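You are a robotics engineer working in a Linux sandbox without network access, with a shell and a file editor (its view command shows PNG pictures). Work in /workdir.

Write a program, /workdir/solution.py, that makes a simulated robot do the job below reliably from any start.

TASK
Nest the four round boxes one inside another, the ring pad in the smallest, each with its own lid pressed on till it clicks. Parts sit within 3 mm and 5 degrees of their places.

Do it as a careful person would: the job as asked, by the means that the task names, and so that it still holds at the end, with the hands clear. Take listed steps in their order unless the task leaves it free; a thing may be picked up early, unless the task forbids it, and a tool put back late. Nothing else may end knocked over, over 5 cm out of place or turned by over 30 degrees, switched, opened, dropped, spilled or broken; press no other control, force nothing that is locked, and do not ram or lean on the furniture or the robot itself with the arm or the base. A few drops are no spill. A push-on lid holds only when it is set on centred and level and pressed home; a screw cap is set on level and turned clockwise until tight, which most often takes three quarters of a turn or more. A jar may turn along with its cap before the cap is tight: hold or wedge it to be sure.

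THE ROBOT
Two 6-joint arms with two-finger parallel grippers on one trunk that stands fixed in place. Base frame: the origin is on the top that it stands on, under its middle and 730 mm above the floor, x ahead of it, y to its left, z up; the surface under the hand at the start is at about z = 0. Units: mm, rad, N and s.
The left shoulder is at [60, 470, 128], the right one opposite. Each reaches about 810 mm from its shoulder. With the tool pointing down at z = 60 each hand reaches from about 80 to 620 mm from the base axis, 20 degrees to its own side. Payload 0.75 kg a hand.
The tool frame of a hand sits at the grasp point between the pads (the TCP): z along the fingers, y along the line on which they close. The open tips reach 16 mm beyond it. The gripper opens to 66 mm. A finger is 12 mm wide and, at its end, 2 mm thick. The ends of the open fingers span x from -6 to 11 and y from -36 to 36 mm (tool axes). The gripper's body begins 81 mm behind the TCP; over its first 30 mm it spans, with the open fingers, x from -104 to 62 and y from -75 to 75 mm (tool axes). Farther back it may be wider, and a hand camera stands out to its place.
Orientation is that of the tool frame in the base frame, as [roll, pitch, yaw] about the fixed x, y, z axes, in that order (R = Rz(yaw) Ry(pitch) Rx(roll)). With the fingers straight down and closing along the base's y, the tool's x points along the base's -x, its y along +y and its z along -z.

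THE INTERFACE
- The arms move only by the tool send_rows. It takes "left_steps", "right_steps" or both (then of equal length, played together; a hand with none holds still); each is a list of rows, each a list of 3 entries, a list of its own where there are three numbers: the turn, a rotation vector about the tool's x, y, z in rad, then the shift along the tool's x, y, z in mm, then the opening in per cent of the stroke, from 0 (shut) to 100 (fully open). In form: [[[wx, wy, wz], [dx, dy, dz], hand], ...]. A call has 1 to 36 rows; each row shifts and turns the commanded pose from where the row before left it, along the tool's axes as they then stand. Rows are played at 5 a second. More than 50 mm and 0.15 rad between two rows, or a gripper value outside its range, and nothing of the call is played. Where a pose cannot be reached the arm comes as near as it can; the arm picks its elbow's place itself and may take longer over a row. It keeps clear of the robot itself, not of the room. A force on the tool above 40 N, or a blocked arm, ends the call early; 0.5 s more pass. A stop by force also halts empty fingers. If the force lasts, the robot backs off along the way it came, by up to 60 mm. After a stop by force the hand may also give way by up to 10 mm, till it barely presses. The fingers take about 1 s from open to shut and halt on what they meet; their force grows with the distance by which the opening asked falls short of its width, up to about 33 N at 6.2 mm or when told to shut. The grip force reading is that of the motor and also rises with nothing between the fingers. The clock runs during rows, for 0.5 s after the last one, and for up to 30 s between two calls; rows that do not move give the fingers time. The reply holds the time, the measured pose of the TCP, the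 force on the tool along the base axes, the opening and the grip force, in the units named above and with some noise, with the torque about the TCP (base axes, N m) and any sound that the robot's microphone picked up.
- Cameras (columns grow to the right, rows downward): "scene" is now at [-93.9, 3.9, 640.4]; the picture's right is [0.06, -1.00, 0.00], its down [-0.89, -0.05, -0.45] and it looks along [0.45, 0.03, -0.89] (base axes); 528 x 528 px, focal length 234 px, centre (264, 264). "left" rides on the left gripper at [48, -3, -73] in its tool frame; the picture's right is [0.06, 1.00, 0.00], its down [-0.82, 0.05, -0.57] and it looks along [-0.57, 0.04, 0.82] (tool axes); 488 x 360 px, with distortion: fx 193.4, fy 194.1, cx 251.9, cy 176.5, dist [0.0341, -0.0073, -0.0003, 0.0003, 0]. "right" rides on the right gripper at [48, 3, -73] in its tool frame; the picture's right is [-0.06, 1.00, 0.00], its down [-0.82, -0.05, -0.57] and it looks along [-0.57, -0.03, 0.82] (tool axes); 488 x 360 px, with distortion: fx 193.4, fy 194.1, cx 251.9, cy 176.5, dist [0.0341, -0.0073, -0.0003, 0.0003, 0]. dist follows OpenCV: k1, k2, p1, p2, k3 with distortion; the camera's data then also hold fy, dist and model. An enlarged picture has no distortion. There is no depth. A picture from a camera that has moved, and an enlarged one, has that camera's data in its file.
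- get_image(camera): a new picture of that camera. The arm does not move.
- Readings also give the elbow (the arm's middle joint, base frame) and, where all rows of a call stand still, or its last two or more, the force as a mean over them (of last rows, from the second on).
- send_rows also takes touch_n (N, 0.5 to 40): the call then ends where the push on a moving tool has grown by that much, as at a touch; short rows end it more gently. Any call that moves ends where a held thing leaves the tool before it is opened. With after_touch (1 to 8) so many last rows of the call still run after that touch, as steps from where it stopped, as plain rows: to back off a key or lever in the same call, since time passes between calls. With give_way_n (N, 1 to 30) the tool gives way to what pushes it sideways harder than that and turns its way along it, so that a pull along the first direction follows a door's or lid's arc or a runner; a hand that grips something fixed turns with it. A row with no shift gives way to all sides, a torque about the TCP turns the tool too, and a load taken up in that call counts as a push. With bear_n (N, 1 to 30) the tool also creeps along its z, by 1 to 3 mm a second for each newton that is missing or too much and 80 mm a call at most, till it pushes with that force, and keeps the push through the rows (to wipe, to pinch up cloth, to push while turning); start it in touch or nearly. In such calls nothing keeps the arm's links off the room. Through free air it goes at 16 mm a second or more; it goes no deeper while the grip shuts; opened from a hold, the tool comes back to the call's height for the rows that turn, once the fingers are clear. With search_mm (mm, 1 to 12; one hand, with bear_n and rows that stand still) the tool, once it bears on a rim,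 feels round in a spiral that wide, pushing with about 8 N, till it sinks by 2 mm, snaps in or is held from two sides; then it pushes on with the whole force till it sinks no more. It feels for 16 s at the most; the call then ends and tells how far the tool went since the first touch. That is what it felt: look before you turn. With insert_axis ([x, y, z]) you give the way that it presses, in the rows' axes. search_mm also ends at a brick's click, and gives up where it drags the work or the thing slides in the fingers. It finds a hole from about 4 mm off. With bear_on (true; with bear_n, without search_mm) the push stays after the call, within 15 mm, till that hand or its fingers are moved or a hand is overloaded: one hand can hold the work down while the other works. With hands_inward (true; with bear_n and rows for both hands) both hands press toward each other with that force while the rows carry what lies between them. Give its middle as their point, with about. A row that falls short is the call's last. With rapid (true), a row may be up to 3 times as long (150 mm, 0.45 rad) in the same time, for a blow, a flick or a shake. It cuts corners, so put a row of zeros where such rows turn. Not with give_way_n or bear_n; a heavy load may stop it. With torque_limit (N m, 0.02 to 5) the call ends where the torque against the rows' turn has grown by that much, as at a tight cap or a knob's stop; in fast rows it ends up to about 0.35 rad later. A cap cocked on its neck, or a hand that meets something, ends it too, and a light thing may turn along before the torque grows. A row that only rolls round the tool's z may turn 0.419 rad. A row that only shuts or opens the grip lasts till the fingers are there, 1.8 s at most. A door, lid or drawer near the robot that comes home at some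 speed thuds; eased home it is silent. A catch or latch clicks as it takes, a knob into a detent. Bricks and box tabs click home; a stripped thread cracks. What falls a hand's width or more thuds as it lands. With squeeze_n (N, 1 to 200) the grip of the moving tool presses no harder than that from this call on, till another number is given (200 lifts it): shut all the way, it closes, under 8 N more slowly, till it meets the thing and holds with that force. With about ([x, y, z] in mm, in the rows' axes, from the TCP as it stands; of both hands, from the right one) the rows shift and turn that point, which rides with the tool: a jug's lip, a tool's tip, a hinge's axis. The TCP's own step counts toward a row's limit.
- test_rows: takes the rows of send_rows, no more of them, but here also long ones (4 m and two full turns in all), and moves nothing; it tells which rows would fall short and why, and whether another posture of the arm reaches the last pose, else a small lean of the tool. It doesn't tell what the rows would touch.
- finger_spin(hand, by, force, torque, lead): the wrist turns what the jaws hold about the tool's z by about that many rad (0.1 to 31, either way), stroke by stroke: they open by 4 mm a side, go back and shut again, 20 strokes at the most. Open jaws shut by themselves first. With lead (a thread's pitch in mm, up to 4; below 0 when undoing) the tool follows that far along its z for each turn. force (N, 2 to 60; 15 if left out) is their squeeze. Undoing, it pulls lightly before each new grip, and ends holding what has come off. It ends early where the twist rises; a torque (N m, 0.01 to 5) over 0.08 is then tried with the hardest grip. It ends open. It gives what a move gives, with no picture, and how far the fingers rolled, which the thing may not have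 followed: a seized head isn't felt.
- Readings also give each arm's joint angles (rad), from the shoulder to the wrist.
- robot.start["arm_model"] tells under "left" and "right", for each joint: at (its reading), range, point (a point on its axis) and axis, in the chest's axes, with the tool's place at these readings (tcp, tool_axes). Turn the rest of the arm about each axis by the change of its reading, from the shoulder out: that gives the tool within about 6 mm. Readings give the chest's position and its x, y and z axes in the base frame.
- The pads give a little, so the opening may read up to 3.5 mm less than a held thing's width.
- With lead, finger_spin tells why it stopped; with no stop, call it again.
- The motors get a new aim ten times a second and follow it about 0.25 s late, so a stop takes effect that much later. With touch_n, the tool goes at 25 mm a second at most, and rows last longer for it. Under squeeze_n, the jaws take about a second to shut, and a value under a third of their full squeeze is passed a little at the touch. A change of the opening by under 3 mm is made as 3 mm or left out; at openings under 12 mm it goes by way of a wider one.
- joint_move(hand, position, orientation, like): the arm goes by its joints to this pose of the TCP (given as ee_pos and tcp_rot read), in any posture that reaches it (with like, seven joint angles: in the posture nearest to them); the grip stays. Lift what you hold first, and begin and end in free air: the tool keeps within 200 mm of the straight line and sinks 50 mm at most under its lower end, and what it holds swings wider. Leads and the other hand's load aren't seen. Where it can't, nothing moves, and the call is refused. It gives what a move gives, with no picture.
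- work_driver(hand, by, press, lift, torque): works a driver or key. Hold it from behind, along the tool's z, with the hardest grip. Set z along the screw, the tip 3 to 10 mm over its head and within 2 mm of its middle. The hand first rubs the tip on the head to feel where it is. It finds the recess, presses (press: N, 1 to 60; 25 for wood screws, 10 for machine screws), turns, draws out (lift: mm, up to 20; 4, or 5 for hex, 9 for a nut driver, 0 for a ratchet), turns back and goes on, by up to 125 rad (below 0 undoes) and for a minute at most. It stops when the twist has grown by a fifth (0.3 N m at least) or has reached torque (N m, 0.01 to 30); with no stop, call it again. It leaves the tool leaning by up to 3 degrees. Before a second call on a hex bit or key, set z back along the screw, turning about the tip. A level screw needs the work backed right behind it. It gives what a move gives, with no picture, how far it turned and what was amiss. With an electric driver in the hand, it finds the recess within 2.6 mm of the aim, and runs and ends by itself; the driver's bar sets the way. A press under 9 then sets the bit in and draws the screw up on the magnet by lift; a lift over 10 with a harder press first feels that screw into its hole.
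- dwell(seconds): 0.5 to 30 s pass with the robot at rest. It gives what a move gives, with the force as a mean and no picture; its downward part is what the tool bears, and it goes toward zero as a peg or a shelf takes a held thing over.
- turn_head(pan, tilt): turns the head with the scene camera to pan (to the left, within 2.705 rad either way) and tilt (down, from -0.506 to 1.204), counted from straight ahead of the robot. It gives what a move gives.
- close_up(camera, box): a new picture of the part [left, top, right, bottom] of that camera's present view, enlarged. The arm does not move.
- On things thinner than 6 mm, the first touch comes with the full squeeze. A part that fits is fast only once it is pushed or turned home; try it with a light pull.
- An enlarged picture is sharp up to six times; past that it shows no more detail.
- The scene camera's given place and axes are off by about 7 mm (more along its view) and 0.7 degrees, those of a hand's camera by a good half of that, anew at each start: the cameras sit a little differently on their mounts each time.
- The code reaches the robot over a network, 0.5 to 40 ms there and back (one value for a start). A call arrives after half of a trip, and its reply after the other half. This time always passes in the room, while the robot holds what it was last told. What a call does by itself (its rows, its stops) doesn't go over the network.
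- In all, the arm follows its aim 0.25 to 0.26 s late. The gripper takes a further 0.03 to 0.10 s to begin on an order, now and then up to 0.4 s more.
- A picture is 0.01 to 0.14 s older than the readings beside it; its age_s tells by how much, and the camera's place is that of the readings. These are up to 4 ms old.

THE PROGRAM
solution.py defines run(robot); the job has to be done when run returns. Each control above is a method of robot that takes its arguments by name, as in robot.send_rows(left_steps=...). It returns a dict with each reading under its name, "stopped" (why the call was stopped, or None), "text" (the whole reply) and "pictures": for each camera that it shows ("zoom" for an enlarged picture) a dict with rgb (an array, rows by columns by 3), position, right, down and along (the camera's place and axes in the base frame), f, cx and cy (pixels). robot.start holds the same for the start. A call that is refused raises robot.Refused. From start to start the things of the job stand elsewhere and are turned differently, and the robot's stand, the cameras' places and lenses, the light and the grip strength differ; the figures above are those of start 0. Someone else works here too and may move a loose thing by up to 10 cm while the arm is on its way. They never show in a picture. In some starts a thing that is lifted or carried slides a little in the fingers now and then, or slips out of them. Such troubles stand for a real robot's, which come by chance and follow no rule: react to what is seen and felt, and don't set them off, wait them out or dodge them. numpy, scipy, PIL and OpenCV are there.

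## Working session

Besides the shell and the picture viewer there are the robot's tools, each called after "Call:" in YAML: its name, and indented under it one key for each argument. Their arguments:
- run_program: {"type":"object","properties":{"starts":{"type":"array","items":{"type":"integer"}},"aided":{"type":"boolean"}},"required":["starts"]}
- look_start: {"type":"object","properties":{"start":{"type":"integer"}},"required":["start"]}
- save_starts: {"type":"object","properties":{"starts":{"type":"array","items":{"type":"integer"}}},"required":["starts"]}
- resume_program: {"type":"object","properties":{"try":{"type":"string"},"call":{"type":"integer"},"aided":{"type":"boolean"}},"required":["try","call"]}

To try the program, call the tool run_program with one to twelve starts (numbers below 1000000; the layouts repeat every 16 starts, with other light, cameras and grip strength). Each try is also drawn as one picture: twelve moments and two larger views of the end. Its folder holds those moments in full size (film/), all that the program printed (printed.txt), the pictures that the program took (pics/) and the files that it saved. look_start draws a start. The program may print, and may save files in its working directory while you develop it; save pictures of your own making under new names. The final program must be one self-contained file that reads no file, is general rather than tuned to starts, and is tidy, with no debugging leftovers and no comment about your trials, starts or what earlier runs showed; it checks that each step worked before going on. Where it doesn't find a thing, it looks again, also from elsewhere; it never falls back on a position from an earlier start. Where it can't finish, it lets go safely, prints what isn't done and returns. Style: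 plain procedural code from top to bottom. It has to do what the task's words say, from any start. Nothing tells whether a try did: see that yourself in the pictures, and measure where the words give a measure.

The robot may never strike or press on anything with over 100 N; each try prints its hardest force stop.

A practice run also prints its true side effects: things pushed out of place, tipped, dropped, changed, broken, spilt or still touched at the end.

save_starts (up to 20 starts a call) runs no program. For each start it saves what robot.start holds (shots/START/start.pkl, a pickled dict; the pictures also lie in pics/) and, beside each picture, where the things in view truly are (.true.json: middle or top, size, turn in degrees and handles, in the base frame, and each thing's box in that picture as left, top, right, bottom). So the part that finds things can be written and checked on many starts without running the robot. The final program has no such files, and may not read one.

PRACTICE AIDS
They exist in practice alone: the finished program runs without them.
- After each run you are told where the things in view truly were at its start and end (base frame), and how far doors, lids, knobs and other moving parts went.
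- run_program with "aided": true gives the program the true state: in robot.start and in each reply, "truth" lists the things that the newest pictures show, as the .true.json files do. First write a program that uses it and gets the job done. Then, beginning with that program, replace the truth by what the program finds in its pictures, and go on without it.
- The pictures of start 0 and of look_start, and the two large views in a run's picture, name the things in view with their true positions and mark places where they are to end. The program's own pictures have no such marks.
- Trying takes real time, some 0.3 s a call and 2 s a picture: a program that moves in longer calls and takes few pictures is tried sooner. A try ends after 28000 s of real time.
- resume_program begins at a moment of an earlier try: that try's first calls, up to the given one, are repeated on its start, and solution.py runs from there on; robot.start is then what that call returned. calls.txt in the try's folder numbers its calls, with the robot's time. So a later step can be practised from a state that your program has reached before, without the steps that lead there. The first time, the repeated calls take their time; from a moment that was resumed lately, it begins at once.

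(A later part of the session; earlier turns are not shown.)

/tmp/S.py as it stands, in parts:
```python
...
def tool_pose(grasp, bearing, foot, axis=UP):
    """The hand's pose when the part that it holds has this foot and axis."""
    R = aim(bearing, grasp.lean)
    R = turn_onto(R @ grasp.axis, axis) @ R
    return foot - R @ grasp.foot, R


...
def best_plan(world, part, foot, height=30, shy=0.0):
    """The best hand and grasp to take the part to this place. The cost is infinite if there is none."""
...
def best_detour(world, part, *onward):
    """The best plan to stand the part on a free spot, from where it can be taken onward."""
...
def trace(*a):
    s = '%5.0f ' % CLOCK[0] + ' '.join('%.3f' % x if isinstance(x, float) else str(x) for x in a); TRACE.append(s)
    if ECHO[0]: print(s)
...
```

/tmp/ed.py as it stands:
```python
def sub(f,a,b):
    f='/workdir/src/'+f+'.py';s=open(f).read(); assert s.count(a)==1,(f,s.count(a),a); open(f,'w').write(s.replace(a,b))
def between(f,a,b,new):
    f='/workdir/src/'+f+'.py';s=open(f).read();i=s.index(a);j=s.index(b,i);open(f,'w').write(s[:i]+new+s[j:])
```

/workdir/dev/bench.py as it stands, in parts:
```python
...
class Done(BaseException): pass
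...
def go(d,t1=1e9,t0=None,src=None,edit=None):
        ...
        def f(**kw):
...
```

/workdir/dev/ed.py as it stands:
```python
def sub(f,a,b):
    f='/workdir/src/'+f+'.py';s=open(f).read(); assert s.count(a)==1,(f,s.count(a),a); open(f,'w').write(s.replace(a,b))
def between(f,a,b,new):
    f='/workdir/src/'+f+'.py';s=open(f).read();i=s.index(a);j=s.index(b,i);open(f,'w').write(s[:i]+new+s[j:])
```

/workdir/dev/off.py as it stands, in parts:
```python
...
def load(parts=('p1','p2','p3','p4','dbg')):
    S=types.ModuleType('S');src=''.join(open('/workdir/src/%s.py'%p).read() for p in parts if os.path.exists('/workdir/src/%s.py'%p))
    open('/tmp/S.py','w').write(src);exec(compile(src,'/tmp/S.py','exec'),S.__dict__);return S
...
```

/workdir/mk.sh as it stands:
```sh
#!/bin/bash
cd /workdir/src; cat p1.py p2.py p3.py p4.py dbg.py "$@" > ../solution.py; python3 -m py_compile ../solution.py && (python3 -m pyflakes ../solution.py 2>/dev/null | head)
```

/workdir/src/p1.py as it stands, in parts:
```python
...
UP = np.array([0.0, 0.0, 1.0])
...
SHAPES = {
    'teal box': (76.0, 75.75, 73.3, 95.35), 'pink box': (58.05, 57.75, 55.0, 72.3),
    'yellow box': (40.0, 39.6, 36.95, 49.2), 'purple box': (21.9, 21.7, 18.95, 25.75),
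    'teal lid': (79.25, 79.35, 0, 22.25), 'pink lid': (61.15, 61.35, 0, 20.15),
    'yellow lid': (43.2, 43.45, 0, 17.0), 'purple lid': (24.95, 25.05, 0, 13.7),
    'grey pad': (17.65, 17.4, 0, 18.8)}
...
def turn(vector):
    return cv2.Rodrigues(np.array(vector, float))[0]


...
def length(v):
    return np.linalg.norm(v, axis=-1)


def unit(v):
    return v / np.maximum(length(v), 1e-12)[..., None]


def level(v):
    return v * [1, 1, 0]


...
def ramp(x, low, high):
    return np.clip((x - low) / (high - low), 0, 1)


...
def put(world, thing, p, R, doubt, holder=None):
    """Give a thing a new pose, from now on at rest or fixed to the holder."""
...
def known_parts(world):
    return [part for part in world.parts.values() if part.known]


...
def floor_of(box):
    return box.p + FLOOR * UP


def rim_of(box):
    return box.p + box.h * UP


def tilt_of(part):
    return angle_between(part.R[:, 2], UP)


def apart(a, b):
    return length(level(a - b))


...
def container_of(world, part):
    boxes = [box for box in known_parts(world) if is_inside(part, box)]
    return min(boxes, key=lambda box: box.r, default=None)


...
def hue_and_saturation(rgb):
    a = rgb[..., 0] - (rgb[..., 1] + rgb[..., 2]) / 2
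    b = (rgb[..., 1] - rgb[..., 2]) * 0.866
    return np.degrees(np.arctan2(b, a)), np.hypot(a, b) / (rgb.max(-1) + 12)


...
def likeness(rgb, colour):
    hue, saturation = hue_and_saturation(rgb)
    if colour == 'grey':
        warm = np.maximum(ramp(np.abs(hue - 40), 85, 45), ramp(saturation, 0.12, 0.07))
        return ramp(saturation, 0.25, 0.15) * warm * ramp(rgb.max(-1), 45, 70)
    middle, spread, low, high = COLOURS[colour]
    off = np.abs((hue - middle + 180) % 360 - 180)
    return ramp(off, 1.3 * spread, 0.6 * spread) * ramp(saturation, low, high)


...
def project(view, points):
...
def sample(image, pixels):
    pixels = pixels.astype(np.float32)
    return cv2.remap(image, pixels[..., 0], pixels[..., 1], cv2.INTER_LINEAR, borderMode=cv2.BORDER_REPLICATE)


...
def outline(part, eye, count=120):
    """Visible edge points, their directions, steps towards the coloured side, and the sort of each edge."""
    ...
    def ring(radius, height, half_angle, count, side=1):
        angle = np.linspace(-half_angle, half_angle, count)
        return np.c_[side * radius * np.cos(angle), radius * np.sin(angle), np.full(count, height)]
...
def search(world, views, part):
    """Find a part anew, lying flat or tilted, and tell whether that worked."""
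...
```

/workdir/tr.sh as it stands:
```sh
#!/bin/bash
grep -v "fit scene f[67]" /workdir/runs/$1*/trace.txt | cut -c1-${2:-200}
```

Call:
run_program:
  starts: [31013,31014,31015,31016,57,34]
  aided: true

```text
start 31013: the program ran to its end; ended at 49 s after 33 calls; force stops 0; side effects: none; picture: runs/024_start31013/film.png
truly, at the start (base frame, mm): pink round box middle [170.0, -280.0, 45.0], turned -28.0 degrees; yellow round box middle [390.0, 170.0, 34.0], turned -90.0 degrees; purple round box middle [190.0, -120.0, 22.0], turned -90.0 degrees; ring pad middle [147.0, -23.0, 20.0], turned 41.0 degrees; teal round lid middle [219.0, 325.0, 28.0], turned 31.0 degrees; pink round lid middle [392.0, -256.0, 26.0], turned -48.0 degrees; yellow round lid middle [426.0, 288.0, 25.0], turned 28.0 degrees; purple round lid middle [405.0, -105.0, 23.0], turned -90.0 degrees; teal round box middle [295.0, 5.0, 57.0], turned -90.0 degrees; round box board middle [295.0, 5.0, 5.0], turned 90.0 degrees
truly, at the end (base frame, mm): pink round box middle [170.0, -280.0, 45.0], turned -28.0 degrees; yellow round box middle [390.0, 170.0, 34.0], turned -90.0 degrees; purple round box middle [190.0, -120.0, 22.0], turned -90.0 degrees; ring pad middle [147.0, -23.0, 20.0], turned 41.0 degrees; teal round lid middle [219.0, 325.0, 28.0], turned 31.0 degrees; pink round lid middle [392.0, -256.0, 26.0], turned -48.0 degrees; yellow round lid middle [426.0, 288.0, 25.0], turned 28.0 degrees; purple round lid middle [405.0, -105.0, 23.0], turned -90.0 degrees; teal round box middle [295.0, 5.0, 57.0], turned -90.0 degrees; round box board middle [295.0, 5.0, 5.0], turned 90.0 degrees

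start 31014: the program ran to its end; ended at 51 s after 33 calls; force stops 0; side effects: none; picture: runs/024_start31014/film.png
truly, at the start (base frame, mm): pink round box middle [184.0, -282.0, 45.0], turned 88.0 degrees; yellow round box middle [450.0, 141.0, 34.0], turned 77.0 degrees; purple round box middle [159.0, -158.0, 22.0], turned 40.0 degrees; ring pad middle [175.0, 23.0, 20.0], turned 5.0 degrees; teal round lid middle [223.0, 302.0, 28.0], turned -56.0 degrees; pink round lid middle [353.0, -273.0, 26.0], turned 5.0 degrees; yellow round lid middle [441.0, 296.0, 25.0], turned 149.0 degrees; purple round lid middle [435.0, -95.0, 23.0], turned 74.0 degrees; teal round box middle [295.0, 5.0, 57.0], turned -90.0 degrees; round box board middle [295.0, 5.0, 5.0], turned 90.0 degrees
truly, at the end (base frame, mm): pink round box middle [184.0, -282.0, 45.0], turned 88.0 degrees; yellow round box middle [450.0, 141.0, 34.0], turned 77.0 degrees; purple round box middle [159.0, -158.0, 22.0], turned 40.0 degrees; ring pad middle [175.0, 23.0, 20.0], turned 5.0 degrees; teal round lid middle [223.0, 302.0, 28.0], turned -56.0 degrees; pink round lid middle [353.0, -273.0, 26.0], turned 5.0 degrees; yellow round lid middle [441.0, 296.0, 25.0], turned 149.0 degrees; purple round lid middle [435.0, -95.0, 23.0], turned 74.0 degrees; teal round box middle [295.0, 5.0, 57.0], turned -90.0 degrees; round box board middle [295.0, 5.0, 5.0], turned 90.0 degrees

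start 31015: the program ran to its end; ended at 54 s after 37 calls; force stops 0; side effects: none; picture: runs/024_start31015/film.png
truly, at the start (base frame, mm): pink round box middle [246.0, -269.0, 45.0], turned -157.0 degrees; yellow round box middle [479.0, 212.0, 34.0], turned -130.0 degrees; purple round box middle [206.0, 89.0, 22.0], turned 124.0 degrees; ring pad middle [230.0, -9.0, 20.0], turned 103.0 degrees; teal round lid middle [280.0, 344.0, 28.0], turned -42.0 degrees; pink round lid middle [432.0, -281.0, 25.0], turned 139.0 degrees; yellow round lid middle [486.0, 356.0, 23.0], turned -148.0 degrees; purple round lid middle [480.0, 79.0, 23.0], turned 104.0 degrees; teal round box middle [345.0, 55.0, 57.0], turned -90.0 degrees; round box board middle [345.0, 55.0, 5.0], turned 90.0 degrees
truly, at the end (base frame, mm): pink round box middle [246.0, -269.0, 45.0], turned -157.0 degrees; purple round box middle [206.0, 89.0, 22.0], turned 124.0 degrees; ring pad middle [230.0, -9.0, 20.0], turned 103.0 degrees; teal round lid middle [280.0, 344.0, 28.0], turned -42.0 degrees; pink round lid middle [432.0, -281.0, 25.0], turned 139.0 degrees; purple round lid middle [480.0, 79.0, 23.0], turned 104.0 degrees; teal round box middle [345.0, 55.0, 57.0], turned -90.0 degrees; round box board middle [345.0, 55.0, 5.0], turned 90.0 degrees

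start 31016: the program ran to its end; ended at 48 s after 33 calls; force stops 0; side effects: none; picture: runs/024_start31016/film.png
truly, at the start (base frame, mm): pink round box middle [172.0, -287.0, 44.0], turned 177.0 degrees; yellow round box middle [460.0, 138.0, 34.0], turned -161.0 degrees; purple round box middle [219.0, -97.0, 22.0], turned -28.0 degrees; ring pad middle [230.0, -13.0, 20.0], turned -103.0 degrees; teal round lid middle [278.0, 210.0, 28.0], turned 81.0 degrees; pink round lid middle [334.0, -379.0, 26.0], turned -13.0 degrees; yellow round lid middle [467.0, 262.0, 25.0], turned -69.0 degrees; purple round lid middle [503.0, -159.0, 23.0], turned 27.0 degrees; teal round box middle [345.0, -45.0, 57.0], turned -90.0 degrees; round box board middle [345.0, -45.0, 5.0], turned 90.0 degrees
truly, at the end (base frame, mm): pink round box middle [172.0, -287.0, 44.0], turned 177.0 degrees; yellow round box middle [460.0, 138.0, 34.0], turned -161.0 degrees; purple round box middle [219.0, -97.0, 22.0], turned -28.0 degrees; ring pad middle [230.0, -13.0, 20.0], turned -103.0 degrees; teal round lid middle [278.0, 210.0, 28.0], turned 81.0 degrees; pink round lid middle [334.0, -379.0, 26.0], turned -13.0 degrees; yellow round lid middle [467.0, 262.0, 25.0], turned -69.0 degrees; purple round lid middle [503.0, -159.0, 23.0], turned 27.0 degrees; teal round box middle [345.0, -45.0, 57.0], turned -90.0 degrees; round box board middle [345.0, -45.0, 5.0], turned 90.0 degrees

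start 57: the program ran to its end; ended at 48 s after 33 calls; force stops 0; side effects: none; picture: runs/024_start57/film.png
truly, at the start (base frame, mm): pink round box middle [204.0, -212.0, 45.0], turned 162.0 degrees; yellow round box middle [486.0, 155.0, 34.0], turned -7.0 degrees; purple round box middle [201.0, -93.0, 22.0], turned -114.0 degrees; ring pad middle [212.0, 9.0, 20.0], turned 126.0 degrees; teal round lid middle [270.0, 321.0, 28.0], turned -61.0 degrees; pink round lid middle [448.0, -273.0, 26.0], turned -54.0 degrees; yellow round lid middle [493.0, 330.0, 21.0], turned -35.0 degrees; purple round lid middle [495.0, -4.0, 23.0], turned -151.0 degrees; teal round box middle [345.0, 5.0, 57.0], turned -90.0 degrees; round box board middle [345.0, 5.0, 5.0], turned 90.0 degrees
truly, at the end (base frame, mm): pink round box middle [204.0, -212.0, 45.0], turned 162.0 degrees; yellow round box middle [486.0, 155.0, 34.0], turned -7.0 degrees; purple round box middle [201.0, -93.0, 22.0], turned -114.0 degrees; ring pad middle [212.0, 9.0, 20.0], turned 126.0 degrees; teal round lid middle [270.0, 321.0, 28.0], turned -61.0 degrees; pink round lid middle [448.0, -273.0, 26.0], turned -54.0 degrees; yellow round lid middle [493.0, 330.0, 21.0], turned -35.0 degrees; purple round lid middle [495.0, -4.0, 23.0], turned -151.0 degrees; teal round box middle [345.0, 5.0, 57.0], turned -90.0 degrees; round box board middle [345.0, 5.0, 5.0], turned 90.0 degrees

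start 34: the program ran to its end; ended at 48 s after 33 calls; force stops 0; side effects: none; picture: runs/024_start34/film.png
truly, at the start (base frame, mm): pink round box middle [249.0, -391.0, 43.0], turned 157.0 degrees; yellow round box middle [486.0, 102.0, 34.0], turned 10.0 degrees; purple round box middle [204.0, -128.0, 22.0], turned 159.0 degrees; ring pad middle [237.0, 45.0, 20.0], turned 89.0 degrees; teal round lid middle [289.0, 256.0, 28.0], turned -71.0 degrees; pink round lid middle [484.0, -298.0, 26.0], turned -35.0 degrees; yellow round lid middle [480.0, 264.0, 23.0], turned -47.0 degrees; purple round lid middle [306.0, -182.0, 23.0], turned -19.0 degrees; teal round box middle [345.0, -45.0, 57.0], turned -90.0 degrees; round box board middle [345.0, -45.0, 5.0], turned 90.0 degrees
truly, at the end (base frame, mm): pink round box middle [249.0, -391.0, 43.0], turned 157.0 degrees; yellow round box middle [486.0, 102.0, 34.0], turned 10.0 degrees; purple round box middle [204.0, -128.0, 22.0], turned 159.0 degrees; ring pad middle [237.0, 45.0, 20.0], turned 89.0 degrees; teal round lid middle [289.0, 256.0, 28.0], turned -71.0 degrees; pink round lid middle [484.0, -298.0, 26.0], turned -35.0 degrees; yellow round lid middle [480.0, 264.0, 23.0], turned -47.0 degrees; purple round lid middle [306.0, -182.0, 23.0], turned -19.0 degrees; teal round box middle [345.0, -45.0, 57.0], turned -90.0 degrees; round box board middle [345.0, -45.0, 5.0], turned 90.0 degrees
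```

```bash
cd /workdir; for d in runs/024*; do echo $(basename $d); grep EMPTY $d/trace.txt | sed -E 's/ +/ /g; s/^ [0-9]+ EMPTY//' | grep -E "True|check" | tr '\n' '|'; echo; done; python3 dev/replay.py 024_start31013 40 44 >/dev/null
```

```text
024_start31013
 wide 46 84 True [-6.98 2.51 -2.17] 0.000| wide 53 85 True [-7.05 4.47 -1.45] 0.090| check 88 88 True [-0.98 -2.33 13.43] 0.019| wide 43 83 True [-4.4 -0.1 -0.16] 0.137| check 90 90 True [-0.77 -1.85 13.86] 0.042| wide 30 46 True [ 1.34 -0.08 0.03] 0.000| wide 36 58 True [-0.36 -2.69 0.15] 0.064| check 94 118 True [-0.52 -1.63 16.06] 0.065|
024_start31014
 scene 29 29 True [ 1.28 -0.79 -0.01] 0.042| wide 45 92 True [-6.65 5.42 -2.41] 0.000| wide 49 91 True [-7.06 4.83 -2.58] 0.011| check 86 90 True [-1.03 -2.48 13.78] 0.012| wide 35 69 True [-5.51 4.6 -0.67] 0.000| wide 46 86 True [-6.34 3.54 -1.08] 0.038| check 87 94 True [-0.66 -1.83 14.67] 0.052| wide 54 89 True [-6.33 3.77 -1.05] 0.000| wide 42 86 True [-6.14 3.65 -0.9 ] 0.034| check 86 116 True [-0.22 -1.18 15.65] 0.077|
024_start31015
 check 55 90 True [ 0.27 2.2 15.25] 0.109| check 49 89 True [-1.08 0.53 15.25] 0.080| wide 64 79 True [-0.1 -0.18 2.33] 0.021| check 41 102 False [-1. -0.32 15.09] 0.057|
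024_start31016
 check 83 85 True [-1.46 -2.96 13.04] 0.002| check 83 85 True [-1.28 -2.43 13.55] 0.030| wide 36 77 True [-4.11 0.04 -0.57] 0.169| check 77 104 True [-0.75 -1.85 14.65] 0.061|
024_start34
 scene 43 58 True [ 1.85 -0.78 0.15] 0.018| check 88 141 True [-3.82 -8.39 22.26] 0.110| check 83 85 True [-1.01 -2.43 13.64] 0.039| wide 42 77 True [0.1 1.41 0.69] 0.000| check 65 99 True [-0.52 -0.79 10.33] 0.022|
024_start57
 check 87 87 True [-1.29 -2.46 13.46] 0.011| check 88 92 True [-1.02 -1.84 14.19] 0.041| wide 37 49 True [-2.21 -2.06 -0.52] 0.000| wide 30 50 True [0.46 0.54 0.17] 0.090| check 85 143 True [-0.34 -1.03 9.45] 0.087|
```

```bash
cd /workdir; ./mk.sh; sed -n 50,90p dev/bench.py; rm -rf /tmp/bench; time python3 dev/bench.py '022_start2001' 1e9 2>&1 | tail -3; ls /tmp/bench
```

```text
    ims=[]
    def draw(world,views,parts,found,step):
        if t0 is not None and S.CLOCK[0]>=t0-.5:
            for v in views:
                if HAND and v.eye.name=='scene': continue
                im=overlay(S,world,v,found,step,k=1.3 if v.eye.name!='scene' else .9);cv2.putText(im,'%.0f %s'%(S.CLOCK[0],d[-2:]),(5,20),0,.6,(0,255,255),2)
                c=np.zeros((476,636,3),np.uint8);c[:im.shape[0],:im.shape[1]]=im[:476,:636];ims.append(c)
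    S.DRAW[0]=draw;S.save_logs=lambda r:None;S.checkpoint=lambda w,n:None;S.print=lambda *a:None
    os.chdir('/tmp')
    try: S.run(robot)
    except Done: pass
    S.ims=ims;S.world=W[0]
    return S
HAND='hand' in sys.argv
def show(ims,n=6):
    ims=ims[:n]
    while len(ims)%2: ims.append(ims[0]*0)
    cv2.imwrite('/tmp/m.png',np.vstack([np.hstack(ims[i:i+2]) for i in range(0,len(ims),2)]))
def one(a):
    d,t1=a;S=go(d,t1);os.makedirs('/tmp/bench/'+os.path.basename(d),exist_ok=True);open('/tmp/bench/%s/trace.txt'%os.path.basename(d),'w').write('\n'.join(S.TRACE)+'\n')
if __name__=='__main__':
    ds=sorted(d for g in sys.argv[1].split(',') for d in glob.glob('/workdir/runs/'+g+'*'));t1=float(sys.argv[2])
    if len(sys.argv)>3:
        t0=float(sys.argv[3]);S=go(ds[0],t1,t0);show(S.ims)
        print('\n'.join(l[:170] for l in S.TRACE if float(l[:5])>=t0-.5 and ' move' not in l))
    else:
        import multiprocessing as mp
        os.system('rm -rf /tmp/bench');mp.Pool(2).map(one,[(d,t1) for d in ds],1)
022_start2001
real	0m14.068s
user	0m13.669s
sys	0m0.264s
```

```bash
cd /workdir; time python3 dev/bench.py '023,022_start200' 1e9 2>&1 | tail -3; echo OLD; python3 dev/st.py 'runs/023*' 'runs/022_start200*' | grep -E "^\(.(hand|held|scene)" | grep lid; python3 dev/st.py 'runs/023*' 'runs/022_start200*' | grep -E "^\(.scene" | grep -v lid; echo NEW; python3 dev/st.py '/tmp/bench/*' | grep -vE "^z|RESULT|CLOSED|^ " | grep -E "lid|pul|DIV|TROU|MISS"
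```

```text
OLD
('hand', 'pink lid') 63 [0.88 0.91 0.95 0.98]
('hand', 'pink lid closed') 63 [0.87 0.89 0.93 0.98]
('hand', 'purple lid') 64 [0.   0.66 0.7  0.72]
('hand', 'purple lid closed') 81 [0.47 0.55 0.7  0.89]
('hand', 'teal lid') 65 [0.82 0.86 0.93 0.99]
('hand', 'yellow lid') 63 [0.78 0.83 0.9  0.92]
('hand', 'yellow lid closed') 66 [0.77 0.85 0.89 0.92]
('held', 'pink lid') 84 [0.81 0.85 0.88 0.91]
('held', 'pink lid closed') 21 [0.88 0.88 0.91 0.93]
('held', 'purple lid') 84 [0.6  0.69 0.74 0.78]
('held', 'purple lid closed') 113 [0.38 0.57 0.78 0.86]
('held', 'teal lid') 85 [0.62 0.68 0.8  0.86]
('held', 'yellow lid') 84 [0.76 0.82 0.84 0.89]
('held', 'yellow lid closed') 22 [0.84 0.84 0.86 0.89]
('scene', 'grp') 21 [0.45 0.82 0.87 0.91]
('scene', 'pib') 156 [0.49 0.6  0.86 0.9 ]
('scene', 'pil') 146 [0.81 0.86 0.89 0.91]
('scene', 'pub') 28 [0.57 0.7  0.93 0.96]
('scene', 'pul') 24 [0.62 0.69 0.76 0.82]
('scene', 'teb') 210 [0.84 0.9  0.97 0.99]
('scene', 'tel') 222 [0.8  0.84 0.88 0.89]
('scene', 'yeb') 115 [0.41 0.82 0.91 0.93]
('scene', 'yel') 120 [0.88 0.89 0.9  0.92]
NEW
02   120 TROUBLE the pink box is not where it should be
02   313 DIVERGED 199 {'camera': 'left', 'box': [31, 100, 226, 244]} {'camera': 'right', 'box': [155, 18, 350, 16
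04   345 DIVERGED 234 {'camera': 'left', 'box': [0, 0, 195, 144]} {'camera': 'right', 'box': [127, 0, 377, 184]}
13   155 TROUBLE the yellow box is not where it should be
14    38 TROUBLE the grey pad is not where it should be
14    47 MISSED grey pad 4 142
15    37 MISSED grey pad 78 249
15   533 TROUBLE the pink lid is not where it should be
15   542 DIVERGED 358 {'camera': 'scene', 'box': [85, 195, 291, 401]} {'camera': 'left'}
17   228 DIVERGED 162 {'camera': 'scene', 'box': [122, 186, 294, 359]} {'camera': 'right', 'box': [117, 2, 377, 1
19   310 DIVERGED 198 {'camera': 'right', 'box': [293, 7, 488, 151]} {'camera': 'left', 'box': [142, 0, 357, 158]
20   261 TROUBLE the purple lid is not where it should be
20   270 DIVERGED 180 {'camera': 'scene', 'box': [84, 201, 278, 395]} {'camera': 'left', 'box': [98, 0, 404, 226]
21    84 TROUBLE the purple lid is not where it should be
('hand', 'pink lid') 48 [0.9  0.94 0.97 0.99]
('hand', 'pink lid closed') 48 [0.87 0.9  0.98 1.  ]
('hand', 'purple lid') 64 [0.   0.66 0.7  0.75]
('hand', 'purple lid closed') 78 [0.67 0.73 0.84 0.92]
('hand', 'teal lid') 45 [0.82 0.86 0.93 0.99]
('hand', 'yellow lid') 51 [0.85 0.87 0.94 0.96]
('hand', 'yellow lid closed') 54 [0.79 0.87 0.94 0.96]
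('held', 'pink lid') 64 [0.8  0.85 0.89 0.91]
('held', 'pink lid closed') 16 [0.94 0.94 0.95 0.97]
('held', 'purple lid') 84 [0.61 0.69 0.74 0.78]
('held', 'purple lid closed') 110 [0.64 0.76 0.84 0.87]
('held', 'teal lid') 60 [0.64 0.68 0.82 0.87]
('held', 'yellow lid') 68 [0.82 0.86 0.89 0.92]
('held', 'yellow lid closed') 18 [0.91 0.91 0.93 0.95]
('scene', 'pul') 24 [0.7  0.72 0.77 0.84]
real	3m31.915s
user	6m47.324s
sys	0m4.893s
```

```bash
cd /workdir; grep -E "STEP|RESULT|TROUBLE" /tmp/bench/023_start31020/trace.txt | tail -4; grep -E "STEP|RESULT|TROUBLE" runs/023_start31020/trace.txt | awk '$1>230 && $1<280'; grep -E "STEP|RESULT|TROUBLE" /tmp/bench/023_start31015/trace.txt | tail -4;  grep -E "STEP|RESULT|TROUBLE" runs/023_start31015/trace.txt | awk '$1>490 && $1<550'; ./tr.sh 023_start31015 150 | awk '$1<=44' | grep -vE "move|tips" | grep -E "grp|pad" | cut -c1-150 | head -30;  python3 dev/replay.py 023_start31015 37 37 >/dev/null
```

```text
  220 STEP the purple box in the middle of the yellow one 0
  254 RESULT purple lid [-0.96  1.15  0.09] 0.000
  254 STEP the purple box in the middle of the yellow one 1
  261 TROUBLE the purple lid is not where it should be
  254 RESULT purple lid [-0.4   0.9   0.08] 0.000
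  254 STEP the lid on the yellow box 0
  482 STEP the pink box in the middle of the teal one 0
  528 RESULT pink lid [-0.87  0.63  0.04] 0.000
  528 STEP the pink box in the middle of the teal one 1
  533 TROUBLE the pink lid is not where it should be
  528 RESULT pink lid [-0.78  0.56  0.04] 0.000
  528 STEP the lid on the teal box 0
   19    fit left f193 teb:45/73 pib:2/3 yeb:94/98 pub:133/180 tel:67/119 pul:45/108 grp:0/44
   23    fit left f193 teb:82/92 pib:118/160 yeb:102/105 pub:150/191 pil:131/170 pul:36/81 grp:3/124
   33    fit right f193 teb:75/89 yeb:22/37 pub:81/140 tel:143/168 pil:4/21 yel:100/132 grp:9/144
   37    fit right f193 teb:81/88 yeb:26/47 pub:168/186 pil:72/80 yel:95/99 pul:0/18 grp:10/142
   37 MISSED grey pad 78 249
   37    dz grey pad -0.739 0.000
   37 STEP the ring pad in the purple box 0
   37 CHECKPOINT insert_pad_grey_0 call 23
   37 PICK grey pad right lean 0.175 side 0 bearings 0.952 1.312 cost 2.177
   42    fit right f488 teb:15/15 grp:134/140
   42    dz grey pad -0.590 0.018
   42    grey pad 134/140 [231.33 -11.27   8.99] axis [-0. -0.]
```

```bash
cd /workdir; cat > dev/t13.py <<'E'
import sys; sys.argv=['x']
from bench import *
d=glob.glob('/workdir/runs/023_start31015')[0]
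S=go(d,15.5)
w=S.world;p=w.parts['grey pad'];print(p.p,S.tilt_of(p),p.met,p.expected);print('\n'.join(l for l in S.TRACE if 'grp' in l)[-900:])
ims=[]
for v in w.views:
    im=v.rgb.clip(0,255).astype(np.uint8)[:,:,::-1].copy()
    for q in S.project(v,S.outline(p,v.eye)[0]): cv2.circle(im,(int(q[0]),int(q[1])),1,(0,0,255),-1)
    ims.append(im)
cv2.imwrite('/tmp/m.png',np.hstack(ims))
E
cd dev; python3 t13.py
```

```text
[238.14 -17.12   9.  ] 7.1852343833252845e-06 117 227
   11    fit scene f696 grp:117/227
   11    fit scene f696 grp:101/231
   11    fit scene f696 grp:117/227
   11    fit scene f696 grp:107/230
   11    fit scene f696 grp:117/227
   11    fit scene f696 grp:113/230
   11    fit scene f696 grp:9/175
   11    fit scene f696 grp:0/155
   11    fit scene f696 grp:15/95
   11    fit scene f696 grp:19/83
   11    fit scene f696 grp:16/57
   11    fit scene f696 grp:17/57
   11    fit scene f696 grp:13/20
   11    fit scene f696 grp:33/38
```

View /tmp/m.png

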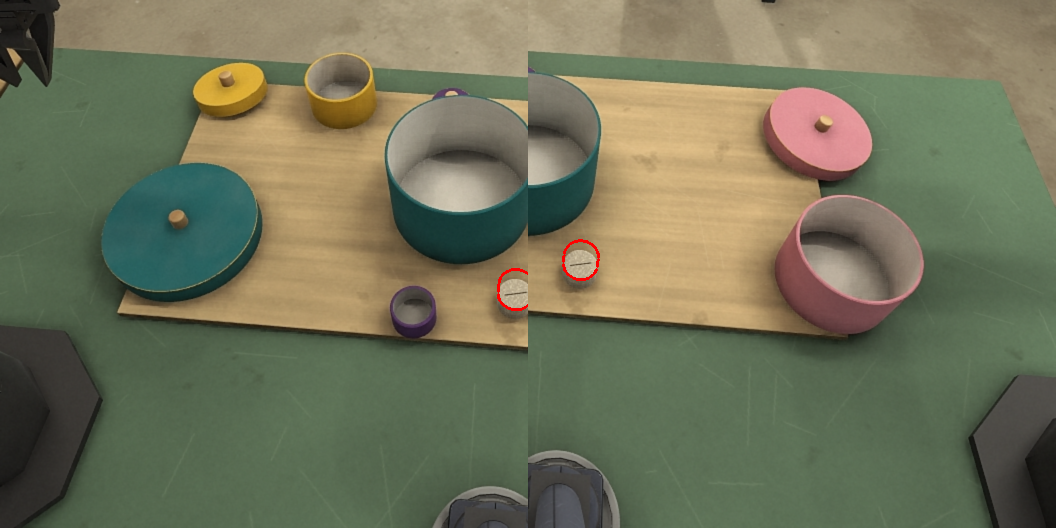

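```bash
cd /workdir; cat > dev/t14.py <<'E'
import sys; sys.argv=['x']
from bench import *
import multiprocessing as mp, pickle
def one(d):
    out=[]
    def edit(src): return src+'''
_obs=observe; OUT=[]
def observe(world, views, reach=4):
    r=_obs(world, views, reach); pad=world.parts.get('grey pad')
    if pad is not None and pad.known and pad.holder is None and pad.met>0.6*pad.expected>30 and container_of(world,pad) is None:
        a=np.arange(16)*np.pi/8; ring=np.c_[np.cos(a),np.sin(a),0*a]
        for v in views:
            row=[v.eye.name, v.f[0]]
            t=unit(level(v.eye.p-pad.p)); 
            for pts in (pad.p+ring*11+pad.h*UP, (pad.p+ring*23+pad.h*UP)[ring@t<0], (pad.p+ring*17.6+0.4*pad.h*UP)[ring@t>0.5]):
                px=project(v,pts); ok=sample(v.hidden,px[None])[0]<0.1
                row.append(np.median(sample(v.rgb,px[None])[0][ok],axis=0) if ok.sum()>2 else None)
            if all(x is not None for x in row): OUT.append(row)
    return r
'''
    S=go(d,48,edit=edit)
    return [(os.path.basename(d),*r) for r in S.OUT]
ds=sorted(d for g in ('018','019','020','021','022','023') for d in glob.glob('/workdir/runs/'+g+'*'))
R=sum(mp.Pool(2).map(one,ds,1),[]);pickle.dump(R,open('/tmp/padcol.pkl','wb'))
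E
cd dev; time python3 t14.py; cat > t15.py <<'E'
import pickle,numpy as np,sys
sys.path.insert(0,'/workdir');import solution as S
R=pickle.load(open('/tmp/padcol.pkl','rb'))
for cam in ('scene','hand'):
    r=[x for x in R if (x[1]=='scene')==(cam=='scene')]
    print(cam,len(r))
    for i,n in ((3,'top'),(4,'wood'),(5,'side')):
        c=np.array([x[i] for x in r]);h,s=S.hue_and_saturation(c)
        q=[0,2,10,50,90,98,100]
        print(' ',n,'hue',np.percentile(h,q).round(),'sat',np.percentile(s,q).round(2),'max',np.percentile(c.max(1),q).round(),'like',np.percentile(S.likeness(c,'grey'),q).round(2))
    t=S.hue_and_saturation(np.array([x[3] for x in r]))[1];w=S.hue_and_saturation(np.array([x[4] for x in r]))[1]
    print('  worst top',[(r[i][0][-5:],round(float(t[i]),2),round(float(w[i]),2)) for i in np.argsort(-t)[:6]])
    print('  worst wood',[(r[i][0][-5:],round(float(t[i]),2),round(float(w[i]),2)) for i in np.argsort(w)[:6]])
E
python3 t15.py
```

```text
scene 88
  top hue [40. 40. 41. 42. 43. 43. 44.] sat [0.18 0.18 0.18 0.19 0.2  0.21 0.21] max [121. 121. 131. 151. 175. 207. 217.] like [0.4  0.41 0.52 0.61 0.67 0.72 0.72]
  wood hue [36. 36. 36. 37. 38. 39. 39.] sat [0.3  0.31 0.31 0.32 0.34 0.34 0.34] max [ 79.  81.  94. 125. 149. 170. 182.] like [0. 0. 0. 0. 0. 0. 0.]
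  side hue [36. 37. 38. 41. 50. 53. 56.] sat [0.13 0.13 0.14 0.17 0.2  0.22 0.23] max [ 68.  70.  75.  84.  98. 117. 123.] like [0.22 0.3  0.47 0.75 1.   1.   1.  ]
  worst top [('rt104', 0.21, 0.34), ('art58', 0.21, 0.34), ('rt104', 0.21, 0.34), ('t2008', 0.21, 0.33), ('rt113', 0.21, 0.34), ('t2008', 0.2, 0.33)]
  worst wood [('31014', 0.19, 0.3), ('rt102', 0.19, 0.31), ('31014', 0.18, 0.31), ('rt102', 0.19, 0.31), ('rt118', 0.2, 0.31), ('art52', 0.18, 0.31)]
hand 198
  top hue [38. 39. 40. 41. 43. 44. 47.] sat [0.16 0.17 0.17 0.18 0.2  0.2  0.21] max [ 83. 101. 120. 154. 188. 218. 251.] like [0.42 0.45 0.53 0.66 0.76 0.82 0.87]
  wood hue [ 35.  36.  36.  37.  39.  57. 116.] sat [0.19 0.24 0.31 0.32 0.33 0.34 0.34] max [ 42.  87. 105. 133. 164. 186. 208.] like [0.   0.   0.   0.   0.   0.11 0.19]
  side hue [33. 35. 36. 39. 45. 48. 55.] sat [0.12 0.13 0.15 0.2  0.22 0.23 0.26] max [ 56.  61.  73.  92. 116. 136. 158.] like [0.   0.15 0.31 0.53 0.99 1.   1.  ]
  worst top [('art58', 0.21, 0.34), ('31023', 0.21, 0.34), ('rt112', 0.21, 0.34), ('art58', 0.21, 0.34), ('art58', 0.2, 0.34), ('art51', 0.2, 0.34)]
  worst wood [('31024', 0.18, 0.19), ('t2005', 0.19, 0.23), ('art62', 0.18, 0.23), ('rt107', 0.19, 0.24), ('31013', 0.19, 0.24), ('rt107', 0.18, 0.24)]
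real	2m7.638s
user	4m1.969s
sys	0m8.954s
```

```bash
cd /workdir; python3 - <<'E'
import sys; sys.path.insert(0,'dev')
from ed import *
sub('p1',"ramp(saturation, 0.25, 0.15) * warm","ramp(saturation, 0.28, 0.21) * warm")
E
./mk.sh; python3 dev/bench.py '019,020,022,023' 82; cat > dev/t16.py <<'E'
import glob,re,sys,numpy as np,os
for tag,root in (('old','/workdir/runs/'),('new','/tmp/bench/')):
    R={k:[] for k in ('first','find','pick','held','result')};res=[]
    for b in sorted(glob.glob('/tmp/bench/*')):
        L=[l for l in open(root+os.path.basename(b)+'/trace.txt').read().splitlines() if float(l[:5])<=82]
        step=False
        for i,l in enumerate(L):
            step|='STEP' in l
            m=re.search(r'fit (left|right) f193.*grp:(\d+)/(\d+)',l)
            if m and not step and int(m[3])>40: R['find'].append(int(m[2])/int(m[3]))
            m=re.search(r'grey pad (\d+)/(\d+)',l)
            if m: R['held' if 'held' in l else 'result' if 'RESULT' in ' '.join(L[i:i+4]) else 'pick'].append(int(m[1])/int(m[2]))
            if 'RESULT grey' in l: res.append(np.array(re.search(r'\[(.*)\]',l)[1].split(),float))
            if re.search('TROUBLE|MISSED|DIVERGED',l): print(tag,b[-5:],l[:70])
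        g=[int(m[1])/max(1,int(m[2])) for l in L if float(l[:5])<16 for m in [re.search(r'fit scene.*grp:(\d+)/(\d+)$',l)] if m and int(m[2])>60]
        R['first'].append(max(g+[0]))
    for k,v in R.items(): print(tag,k,len(v),np.percentile(v,[0,3,10,50]).round(2))
    res=np.array(res);print(tag,np.sort(np.linalg.norm(res,axis=1))[-5:].round(2))
E
python3 dev/t16.py
```

```text
old rt101    70 TROUBLE the purple lid is not where it should be
old rt112    76 TROUBLE the purple lid is not where it should be
old 31014    38 TROUBLE the grey pad is not where it should be
old 31014    47 MISSED grey pad 4 142
old 31015    37 MISSED grey pad 78 249
old first 46 [0.48 0.52 0.69 0.88]
old find 185 [0.   0.02 0.27 0.53]
old pick 93 [0.   0.8  0.91 0.96]
old held 184 [0.68 0.74 0.81 0.95]
old result 45 [0.75 0.83 0.93 1.  ]
old [1.15 1.29 1.7  3.18 3.2 ]
new rt101    70 TROUBLE the purple lid is not where it should be
new rt112    77 TROUBLE the fingers missed the purple lid
new 31014    38 TROUBLE the grey pad is not where it should be
new first 46 [0.49 0.54 0.78 0.89]
new find 186 [0.01 0.08 0.41 0.75]
new pick 93 [0.   0.83 0.91 0.96]
new held 184 [0.68 0.74 0.81 0.96]
new result 45 [0.81 0.87 0.96 1.  ]
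new [1.13 1.14 1.29 3.19 3.19]
```

```bash
cd /workdir; grep -v move /tmp/bench/020_start112/trace.txt | awk '$1>=69 && $1<=78' | cut -c1-120 | head; python3 dev/replay.py 020_start112 74 76 | cut -c1-100 | head -8; python3 - <<'E'
import cv2
a=cv2.imread('/tmp/m.png');cv2.imwrite('/tmp/m.png',a[:476])
E
python3 - <<'E'
import pickle
L=pickle.load(open('/workdir/runs/020_start112/log.pkl','rb'));now=0
for l in L:
    now=l['r'].get('time',now)
    if l['r'].get('pictures') and 60<now<100: print(round(now),[t['centre'] for t in l['r']['truth'] if t['name']=='purple round lid'],end='; ')
E
```

```text
   69    fit right f488 teb:11/14 pib:26/29 pub:252/257 grp:85/85
   69    grey pad 85/85 [123.02 -99.81  12.  ] axis [ 0. -0.]
   69    purple box 252/257 [123.05 -99.86   9.  ] axis [-0.  0.]
   69 RESULT grey pad [-0.03  0.04  0.  ] 0.000
   69    fit scene f731 teb:76/79 pib:148/180 yeb:181/192 tel:150/168 pil:54/62 yel:166/179 pul:128/208
   69 STEP the lid on the purple box 0
   69 PICK purple lid right lean 0.349 side 0 bearings 0.932 1.401 cost 2.407
   76    fit right f486 yeb:27/28 pul:115/168
   76    purple lid 115/168 [408.4    5.44   9.  ] axis [-0.  0.]
   76    fit right f193 yeb:41/42 tel:51/59 pul:127/156
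Trying again: the purple lid is not where it should be
   76    fit right f486 yeb:28/29 pul:46/110
   76    purple lid 46/110 [408.58   6.77   7.41] axis [330. -60.]
   76    fit right f193 pul:128/155
   76    fit right f193 pul:125/154
   76    dz purple lid 1.433 0.000
   76 TROUBLE the purple lid is not where it should be
69 [[402.0, 10.0, 23.0]]; 69 [[402.0, 10.0, 23.0]]; 69 [[402.0, 10.0, 23.0]]; 69 [[402.0, 10.0, 23.0]]; 76 [[402.0, 10.0, 23.0]]; 76 [[402.0, 10.0, 23.0]]; 84 [[402.0, 10.0, 23.0]]; 84 [[402.0, 10.0, 23.0]]; 90 [[402.0, 10.0, 23.0]]; 93 [[402.0, 10.0, 23.0]]; 99 [[402.0, 10.0, 57.0]]; 99 [[402.0, 10.0, 57.0]]; 
```

View /tmp/m.png

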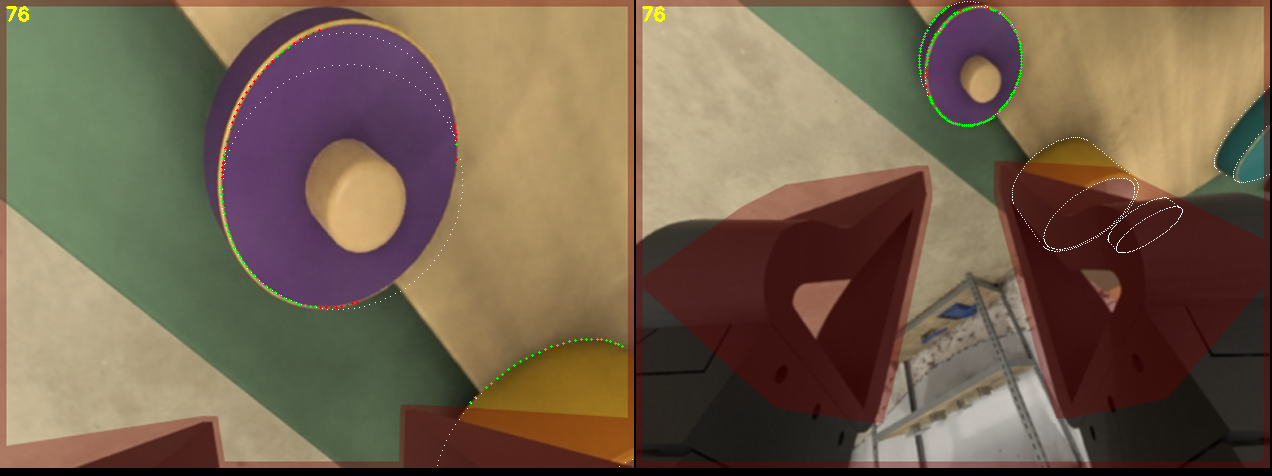

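```bash
cd /workdir; for f in dev/t*.py; do echo "$f: $(head -c 150 $f | tr '\n' ' ')"; done | grep -iE "plan|layout|random" ; head -30 dev/t12.py; python3 - <<'E'
import json,glob,numpy as np
np.set_printoptions(precision=0,suppress=True,linewidth=220)
P={}
for s in range(16):
    T={}
    for k in (s,s+16):
        for f in glob.glob(f'/workdir/shots/{k}/pics/*.true.json'):
            j=json.load(open(f)); j=j if isinstance(j,list) else j.get('things',j)
            for t in j: T[t['name']]=t
    P[s]=T
import pickle;pickle.dump(P,open('/tmp/layouts.pkl','wb'))
print('teal',[tuple(int(v) for v in P[s]['teal round box']['centre'][:2]) for s in P])
for n in P[0]:
    if 'board' in n or n=='teal round box': continue
    a=np.array([np.subtract(P[s][n]['centre'],P[s]['teal round box']['centre'])[:2] for s in P if n in P[s]])
    print(n,len(a),'x',np.sort(a[:,0]),'y',np.sort(a[:,1]),'tilt',max(P[s][n]['tilt'] for s in P if n in P[s]))
g=[]
for s in P:
    N=[n for n in P[s] if 'board' not in n]
    g.append(min((np.linalg.norm(np.subtract(P[s][a]['centre'],P[s][b]['centre'])[:2])-P[s][a]['size'][0]/2-P[s][b]['size'][0]/2,a[:2]+a.split()[-1][0],b[:2]+b.split()[-1][0]) for a in N for b in N if a<b))
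print([(round(x),a,b) for x,a,b in sorted(g)])
E
```

```text
from off import *
import time,copy
S=load();UP=S.UP
os.makedirs('/tmp/worlds',exist_ok=True)
for d in sorted(glob.glob('../runs/009*')+glob.glob('../runs/010*')):
    if len(sys.argv)>1 and d[-2:] not in sys.argv[1:]: continue
    f='/tmp/worlds/%s.pkl'%d[-2:]
    if not os.path.exists(f):
        L=loadlog(d);st=start_of(d,L)
        it=iter([k for k,e in enumerate(L) if e['call']=='close_up' and e['kw']['camera']=='scene'])
        robot=S.Record(start=st,close_up=lambda **kw:{'pictures':{'zoom':pic(d,next(it))}})
        w=S.new_world(robot);S.note(w,[e['r'] for e in L if e['call']=='send_rows'][-1]);S.survey(w);w.robot=None;pickle.dump(w,open(f,'wb'))
    w=pickle.load(open(f,'rb'));P=dict(w.parts);out=[];t=time.time()
    def step(name,foot,h,shy=0,final=None):
        part=P[name];pl=S.best_plan(w,part,foot,h,shy);f=lambda pl:'%s%+d/%.1f'%(pl.hand.name[0],round(np.degrees(pl.grasp.lean)),pl.cost);o=''
        if pl.cost==np.inf:
            try:
                d=S.best_detour(w,part,foot,h,shy);S.put(w,part,d.foot,np.eye(3),np.ones(6));o='[%s->%d,%d]'%(f(d),*d.foot[:2]);pl=S.best_plan(w,part,foot,h,shy)
            except RuntimeError: pl=None
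        out.append('%s%s:'%(name[:2],name.split()[1][0])+o+('NONE(%d,%d)'%tuple(part.p[:2]) if pl is None else f(pl)))
        if pl and shy: foot=foot+shy*S.unit(S.level(foot-S.tool_pose(pl.grasp,pl.bearing,foot)[0]))
        S.put(w,part,foot,np.eye(3),np.ones(6))
    step('grey pad',S.rim_of(P['purple box'])-7*UP,40);del w.parts['grey pad']
    def close(c):
        lid,box=P[c+' lid'],P[c+' box'];step(c+' lid',S.rim_of(box)-(lid.h-3)*UP,40);lid.under=box.h-lid.h+3;del w.parts[c+' box']
    close('purple')
    for a,b in (('pink','teal'),('yellow','pink')): step(a+' box',S.floor_of(P[b+' box']),P[b+' box'].h-20,9)
    step('purple lid',S.floor_of(P['yellow box'])+P['purple lid'].under*UP,59);del w.parts['purple lid']
    close('yellow');del w.parts['yellow lid'];close('pink');del w.parts['pink lid'];close('teal')
    print(d[-2:],P['teal box'].p[:2].round(),'%.0fs'%(time.time()-t),*out)
teal [(245, 5), (295, 5), (345, -45), (295, 5), (295, 5), (295, 5), (295, 5), (345, 55), (345, -45), (345, 5), (295, 5), (345, -45), (295, 5), (345, -45), (295, 5), (345, -45)]
pink round box 16 x [-173. -168. -163. -159. -148. -141. -132. -125. -124. -122. -111.  -99.  -97.  -96.  -94.  -93.] y [-346. -324. -302. -294. -287. -285. -281. -279. -276. -271. -260. -249. -242. -217. -198. -183.] tilt 9
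yellow round box 16 x [ 39.  95. 115. 125. 126. 134. 141. 141. 143. 144. 145. 154. 155. 156. 164. 165.] y [ 61. 109. 112. 131. 132. 136. 142. 147. 150. 154. 157. 162. 165. 183. 198. 198.] tilt 14
purple round box 16 x [-152. -144. -144. -144. -141. -140. -139. -136. -135. -131. -129. -127. -126. -112. -105.  -99.] y [-164. -163. -145. -125. -107. -102.  -98.  -83.  -67.  -52.  -43.  -17.  -13.   30.   32.   34.] tilt 0
ring pad 16 x [-150. -148. -146. -145. -140. -133. -126. -125. -125. -125. -120. -115. -115. -112. -108.  -96.] y [-64. -30. -28. -20.   4.  18.  32.  53.  55.  72.  86.  90. 105. 105. 105. 112.] tilt 0
teal round lid 16 x [-78. -77. -77. -76. -75. -75. -72. -72. -68. -67. -65. -62. -62. -62. -62. -56.] y [187. 229. 235. 235. 235. 235. 255. 287. 289. 294. 297. 299. 301. 314. 316. 320.] tilt 0
pink round lid 16 x [-11.  55.  58.  70.  78.  83.  87.  92.  97.  98. 103. 105. 108. 109. 135. 139.] y [-336. -334. -323. -302. -293. -282. -278. -278. -261. -253. -250. -234. -187. -187. -182. -175.] tilt 8
yellow round lid 16 x [ 87.  98. 100. 103. 108. 117. 122. 126. 131. 134. 135. 140. 141. 146. 148. 155.] y [230. 275. 279. 283. 291. 293. 298. 301. 307. 309. 325. 325. 326. 334. 341. 349.] tilt 12
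purple round lid 16 x [-39. -35.  71. 110. 118. 133. 135. 135. 137. 140. 150. 151. 152. 157. 158. 165.] y [-342. -206. -137. -114. -110. -100.  -82.  -62.  -46.  -35.  -13.   -9.    3.    5.   24.   33.] tilt 21
[(26, 'rip', 'teb'), (28, 'rip', 'teb'), (31, 'rip', 'tel'), (32, 'pul', 'teb'), (33, 'pub', 'rip'), (33, 'pil', 'pul'), (35, 'pub', 'rip'), (36, 'pul', 'teb'), (36, 'pul', 'teb'), (36, 'pub', 'rip'), (36, 'pul', 'yeb'), (39, 'pib', 'pub'), (40, 'yeb', 'yel'), (41, 'pul', 'teb'), (49, 'pub', 'rip'), (52, 'pub', 'teb')]
```

```bash
cd /workdir/dev; cat > t17.py <<'E'
import sys; A=sys.argv[1:]; sys.argv=['x']
from bench import *
import multiprocessing as mp, copy, time
d=glob.glob('/workdir/runs/023_start31017')[0]
S=go(d,15.5);W=S.world;W.robot=None;W.views=None;UP=S.UP
RANGE={'pink box':(-175,-80,-350,-170),'yellow box':(30,167,50,210),'purple box':(-162,-90,-175,60),'grey pad':(-162,-90,-80,170),
 'teal lid':(-85,-45,170,330),'pink lid':(-20,150,-345,-160),'yellow lid':(70,160,215,352),'purple lid':(-45,167,-345,50)}
def layout(seed):
    rng=np.random.default_rng(seed);c=np.array([rng.choice([245,295,345]),rng.choice([-45,5,55]),9.])
    while True:
        P={'teal box':c}
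        for n,(a,b,e,f) in RANGE.items():
            for _ in range(50):
                p=c+[rng.uniform(a,b),rng.uniform(e,f),0]
                if all(S.apart(p,q)>S.SHAPES[n][0]+S.SHAPES[m][0]+25 for m,q in P.items()) and np.hypot(*p[:2])>32+S.SHAPES[n][0]+40: P[n]=p;break
        if len(P)==9: return P
def one(seed):
    w=copy.deepcopy(W);L=layout(seed);c=L['teal box'];P=dict(w.parts);out=[];bad=0
    def free_spots(world,part):
        spots=np.mgrid[100:480:20.0,-340:341:20.0,9:10].reshape(3,-1).T
        for o in S.known_parts(world):
            if o is not part: spots=spots[S.apart(spots,o.p)>o.r+part.r+10]
        spots=spots[S.length(S.level(spots))>S.POST_R+part.r+30]
        a=np.arange(12)*np.pi/6;r=spots[:,None]+min(part.r,30)*np.c_[np.cos(a),np.sin(a),0*a]-c
        return zip(spots+part.under*UP,((abs(r[...,0])<160)&(abs(r[...,1])<330)).mean(1))
    S.free_spots=free_spots
    for n,p in L.items():
        R=np.eye(3);r=P[n].r;e=np.abs(p-c)[:2]-[160,330];k=e.argmax()
        if e[k]>0:
            way=np.eye(3)[k]*np.sign((p-c)[k]);t=np.arcsin(9/(r+e[k]));R=S.turn(np.cross(UP,way)*t);p=p-UP*e[k]*np.sin(t)
        P[n].known=True;S.put(w,P[n],p,R,np.ones(6))
    f=lambda pl:'%s%+d/%.1f'%(pl.hand.name[0],round(np.degrees(pl.grasp.lean)),pl.cost)
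    def step(name,foot,h,shy=0):
        part=P[name];pl=S.best_plan(w,part,foot,h,shy);o=''
        if pl.cost==np.inf:
            try:
                d=S.best_detour(w,part,foot,h,shy);S.put(w,part,d.foot,np.eye(3),np.ones(6));o='[%s]'%f(d);pl=S.best_plan(w,part,foot,h,shy)
            except RuntimeError: pl=None
        if pl is None or pl.cost==np.inf: out.append('NONE %s %s t%.2f->%s'%(name,part.p[:2].round(),S.tilt_of(part),foot[:2].round()));pl=None
        if pl and shy: foot=foot+shy*S.unit(S.level(foot-S.tool_pose(pl.grasp,pl.bearing,foot)[0]))
        S.put(w,part,foot,np.eye(3),np.ones(6))
    if S.tilt_of(P['purple box'])>.1:
        try: S.put(w,P['purple box'],S.best_detour(w,P['purple box']).foot,np.eye(3),np.ones(6))
        except RuntimeError: out.append('NONE upright')
    step('grey pad',S.rim_of(P['purple box'])-7*UP,40);del w.parts['grey pad']
    def close(c):
        lid,box=P[c+' lid'],P[c+' box'];step(c+' lid',S.rim_of(box)-(lid.h-3)*UP,40);lid.under=box.h-lid.h+3;del w.parts[c+' box']
    close('purple')
    for a,b in (('pink','teal'),('yellow','pink')): step(a+' box',S.floor_of(P[b+' box']),P[b+' box'].h-20,9)
    for a,b in (('purple','yellow'),('yellow','pink'),('pink','teal')):
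        step(a+' lid',S.floor_of(P[b+' box'])+P[a+' lid'].under*UP,59 if a=='purple' else 10);del w.parts[a+' lid'];close(b)
    return seed,c[:2],out
t=time.time()
R=mp.Pool(2).map(one,range(int(A[0]),int(A[1])),1)
for s,c,o in R:
    if o: print(s,c,*o)
print(sum(bool(o) for _,_,o in R),'of',len(R),'%.0fs'%(time.time()-t))
E
timeout 560 python3 t17.py 0 150
```

```text
0 of 150 437s
```

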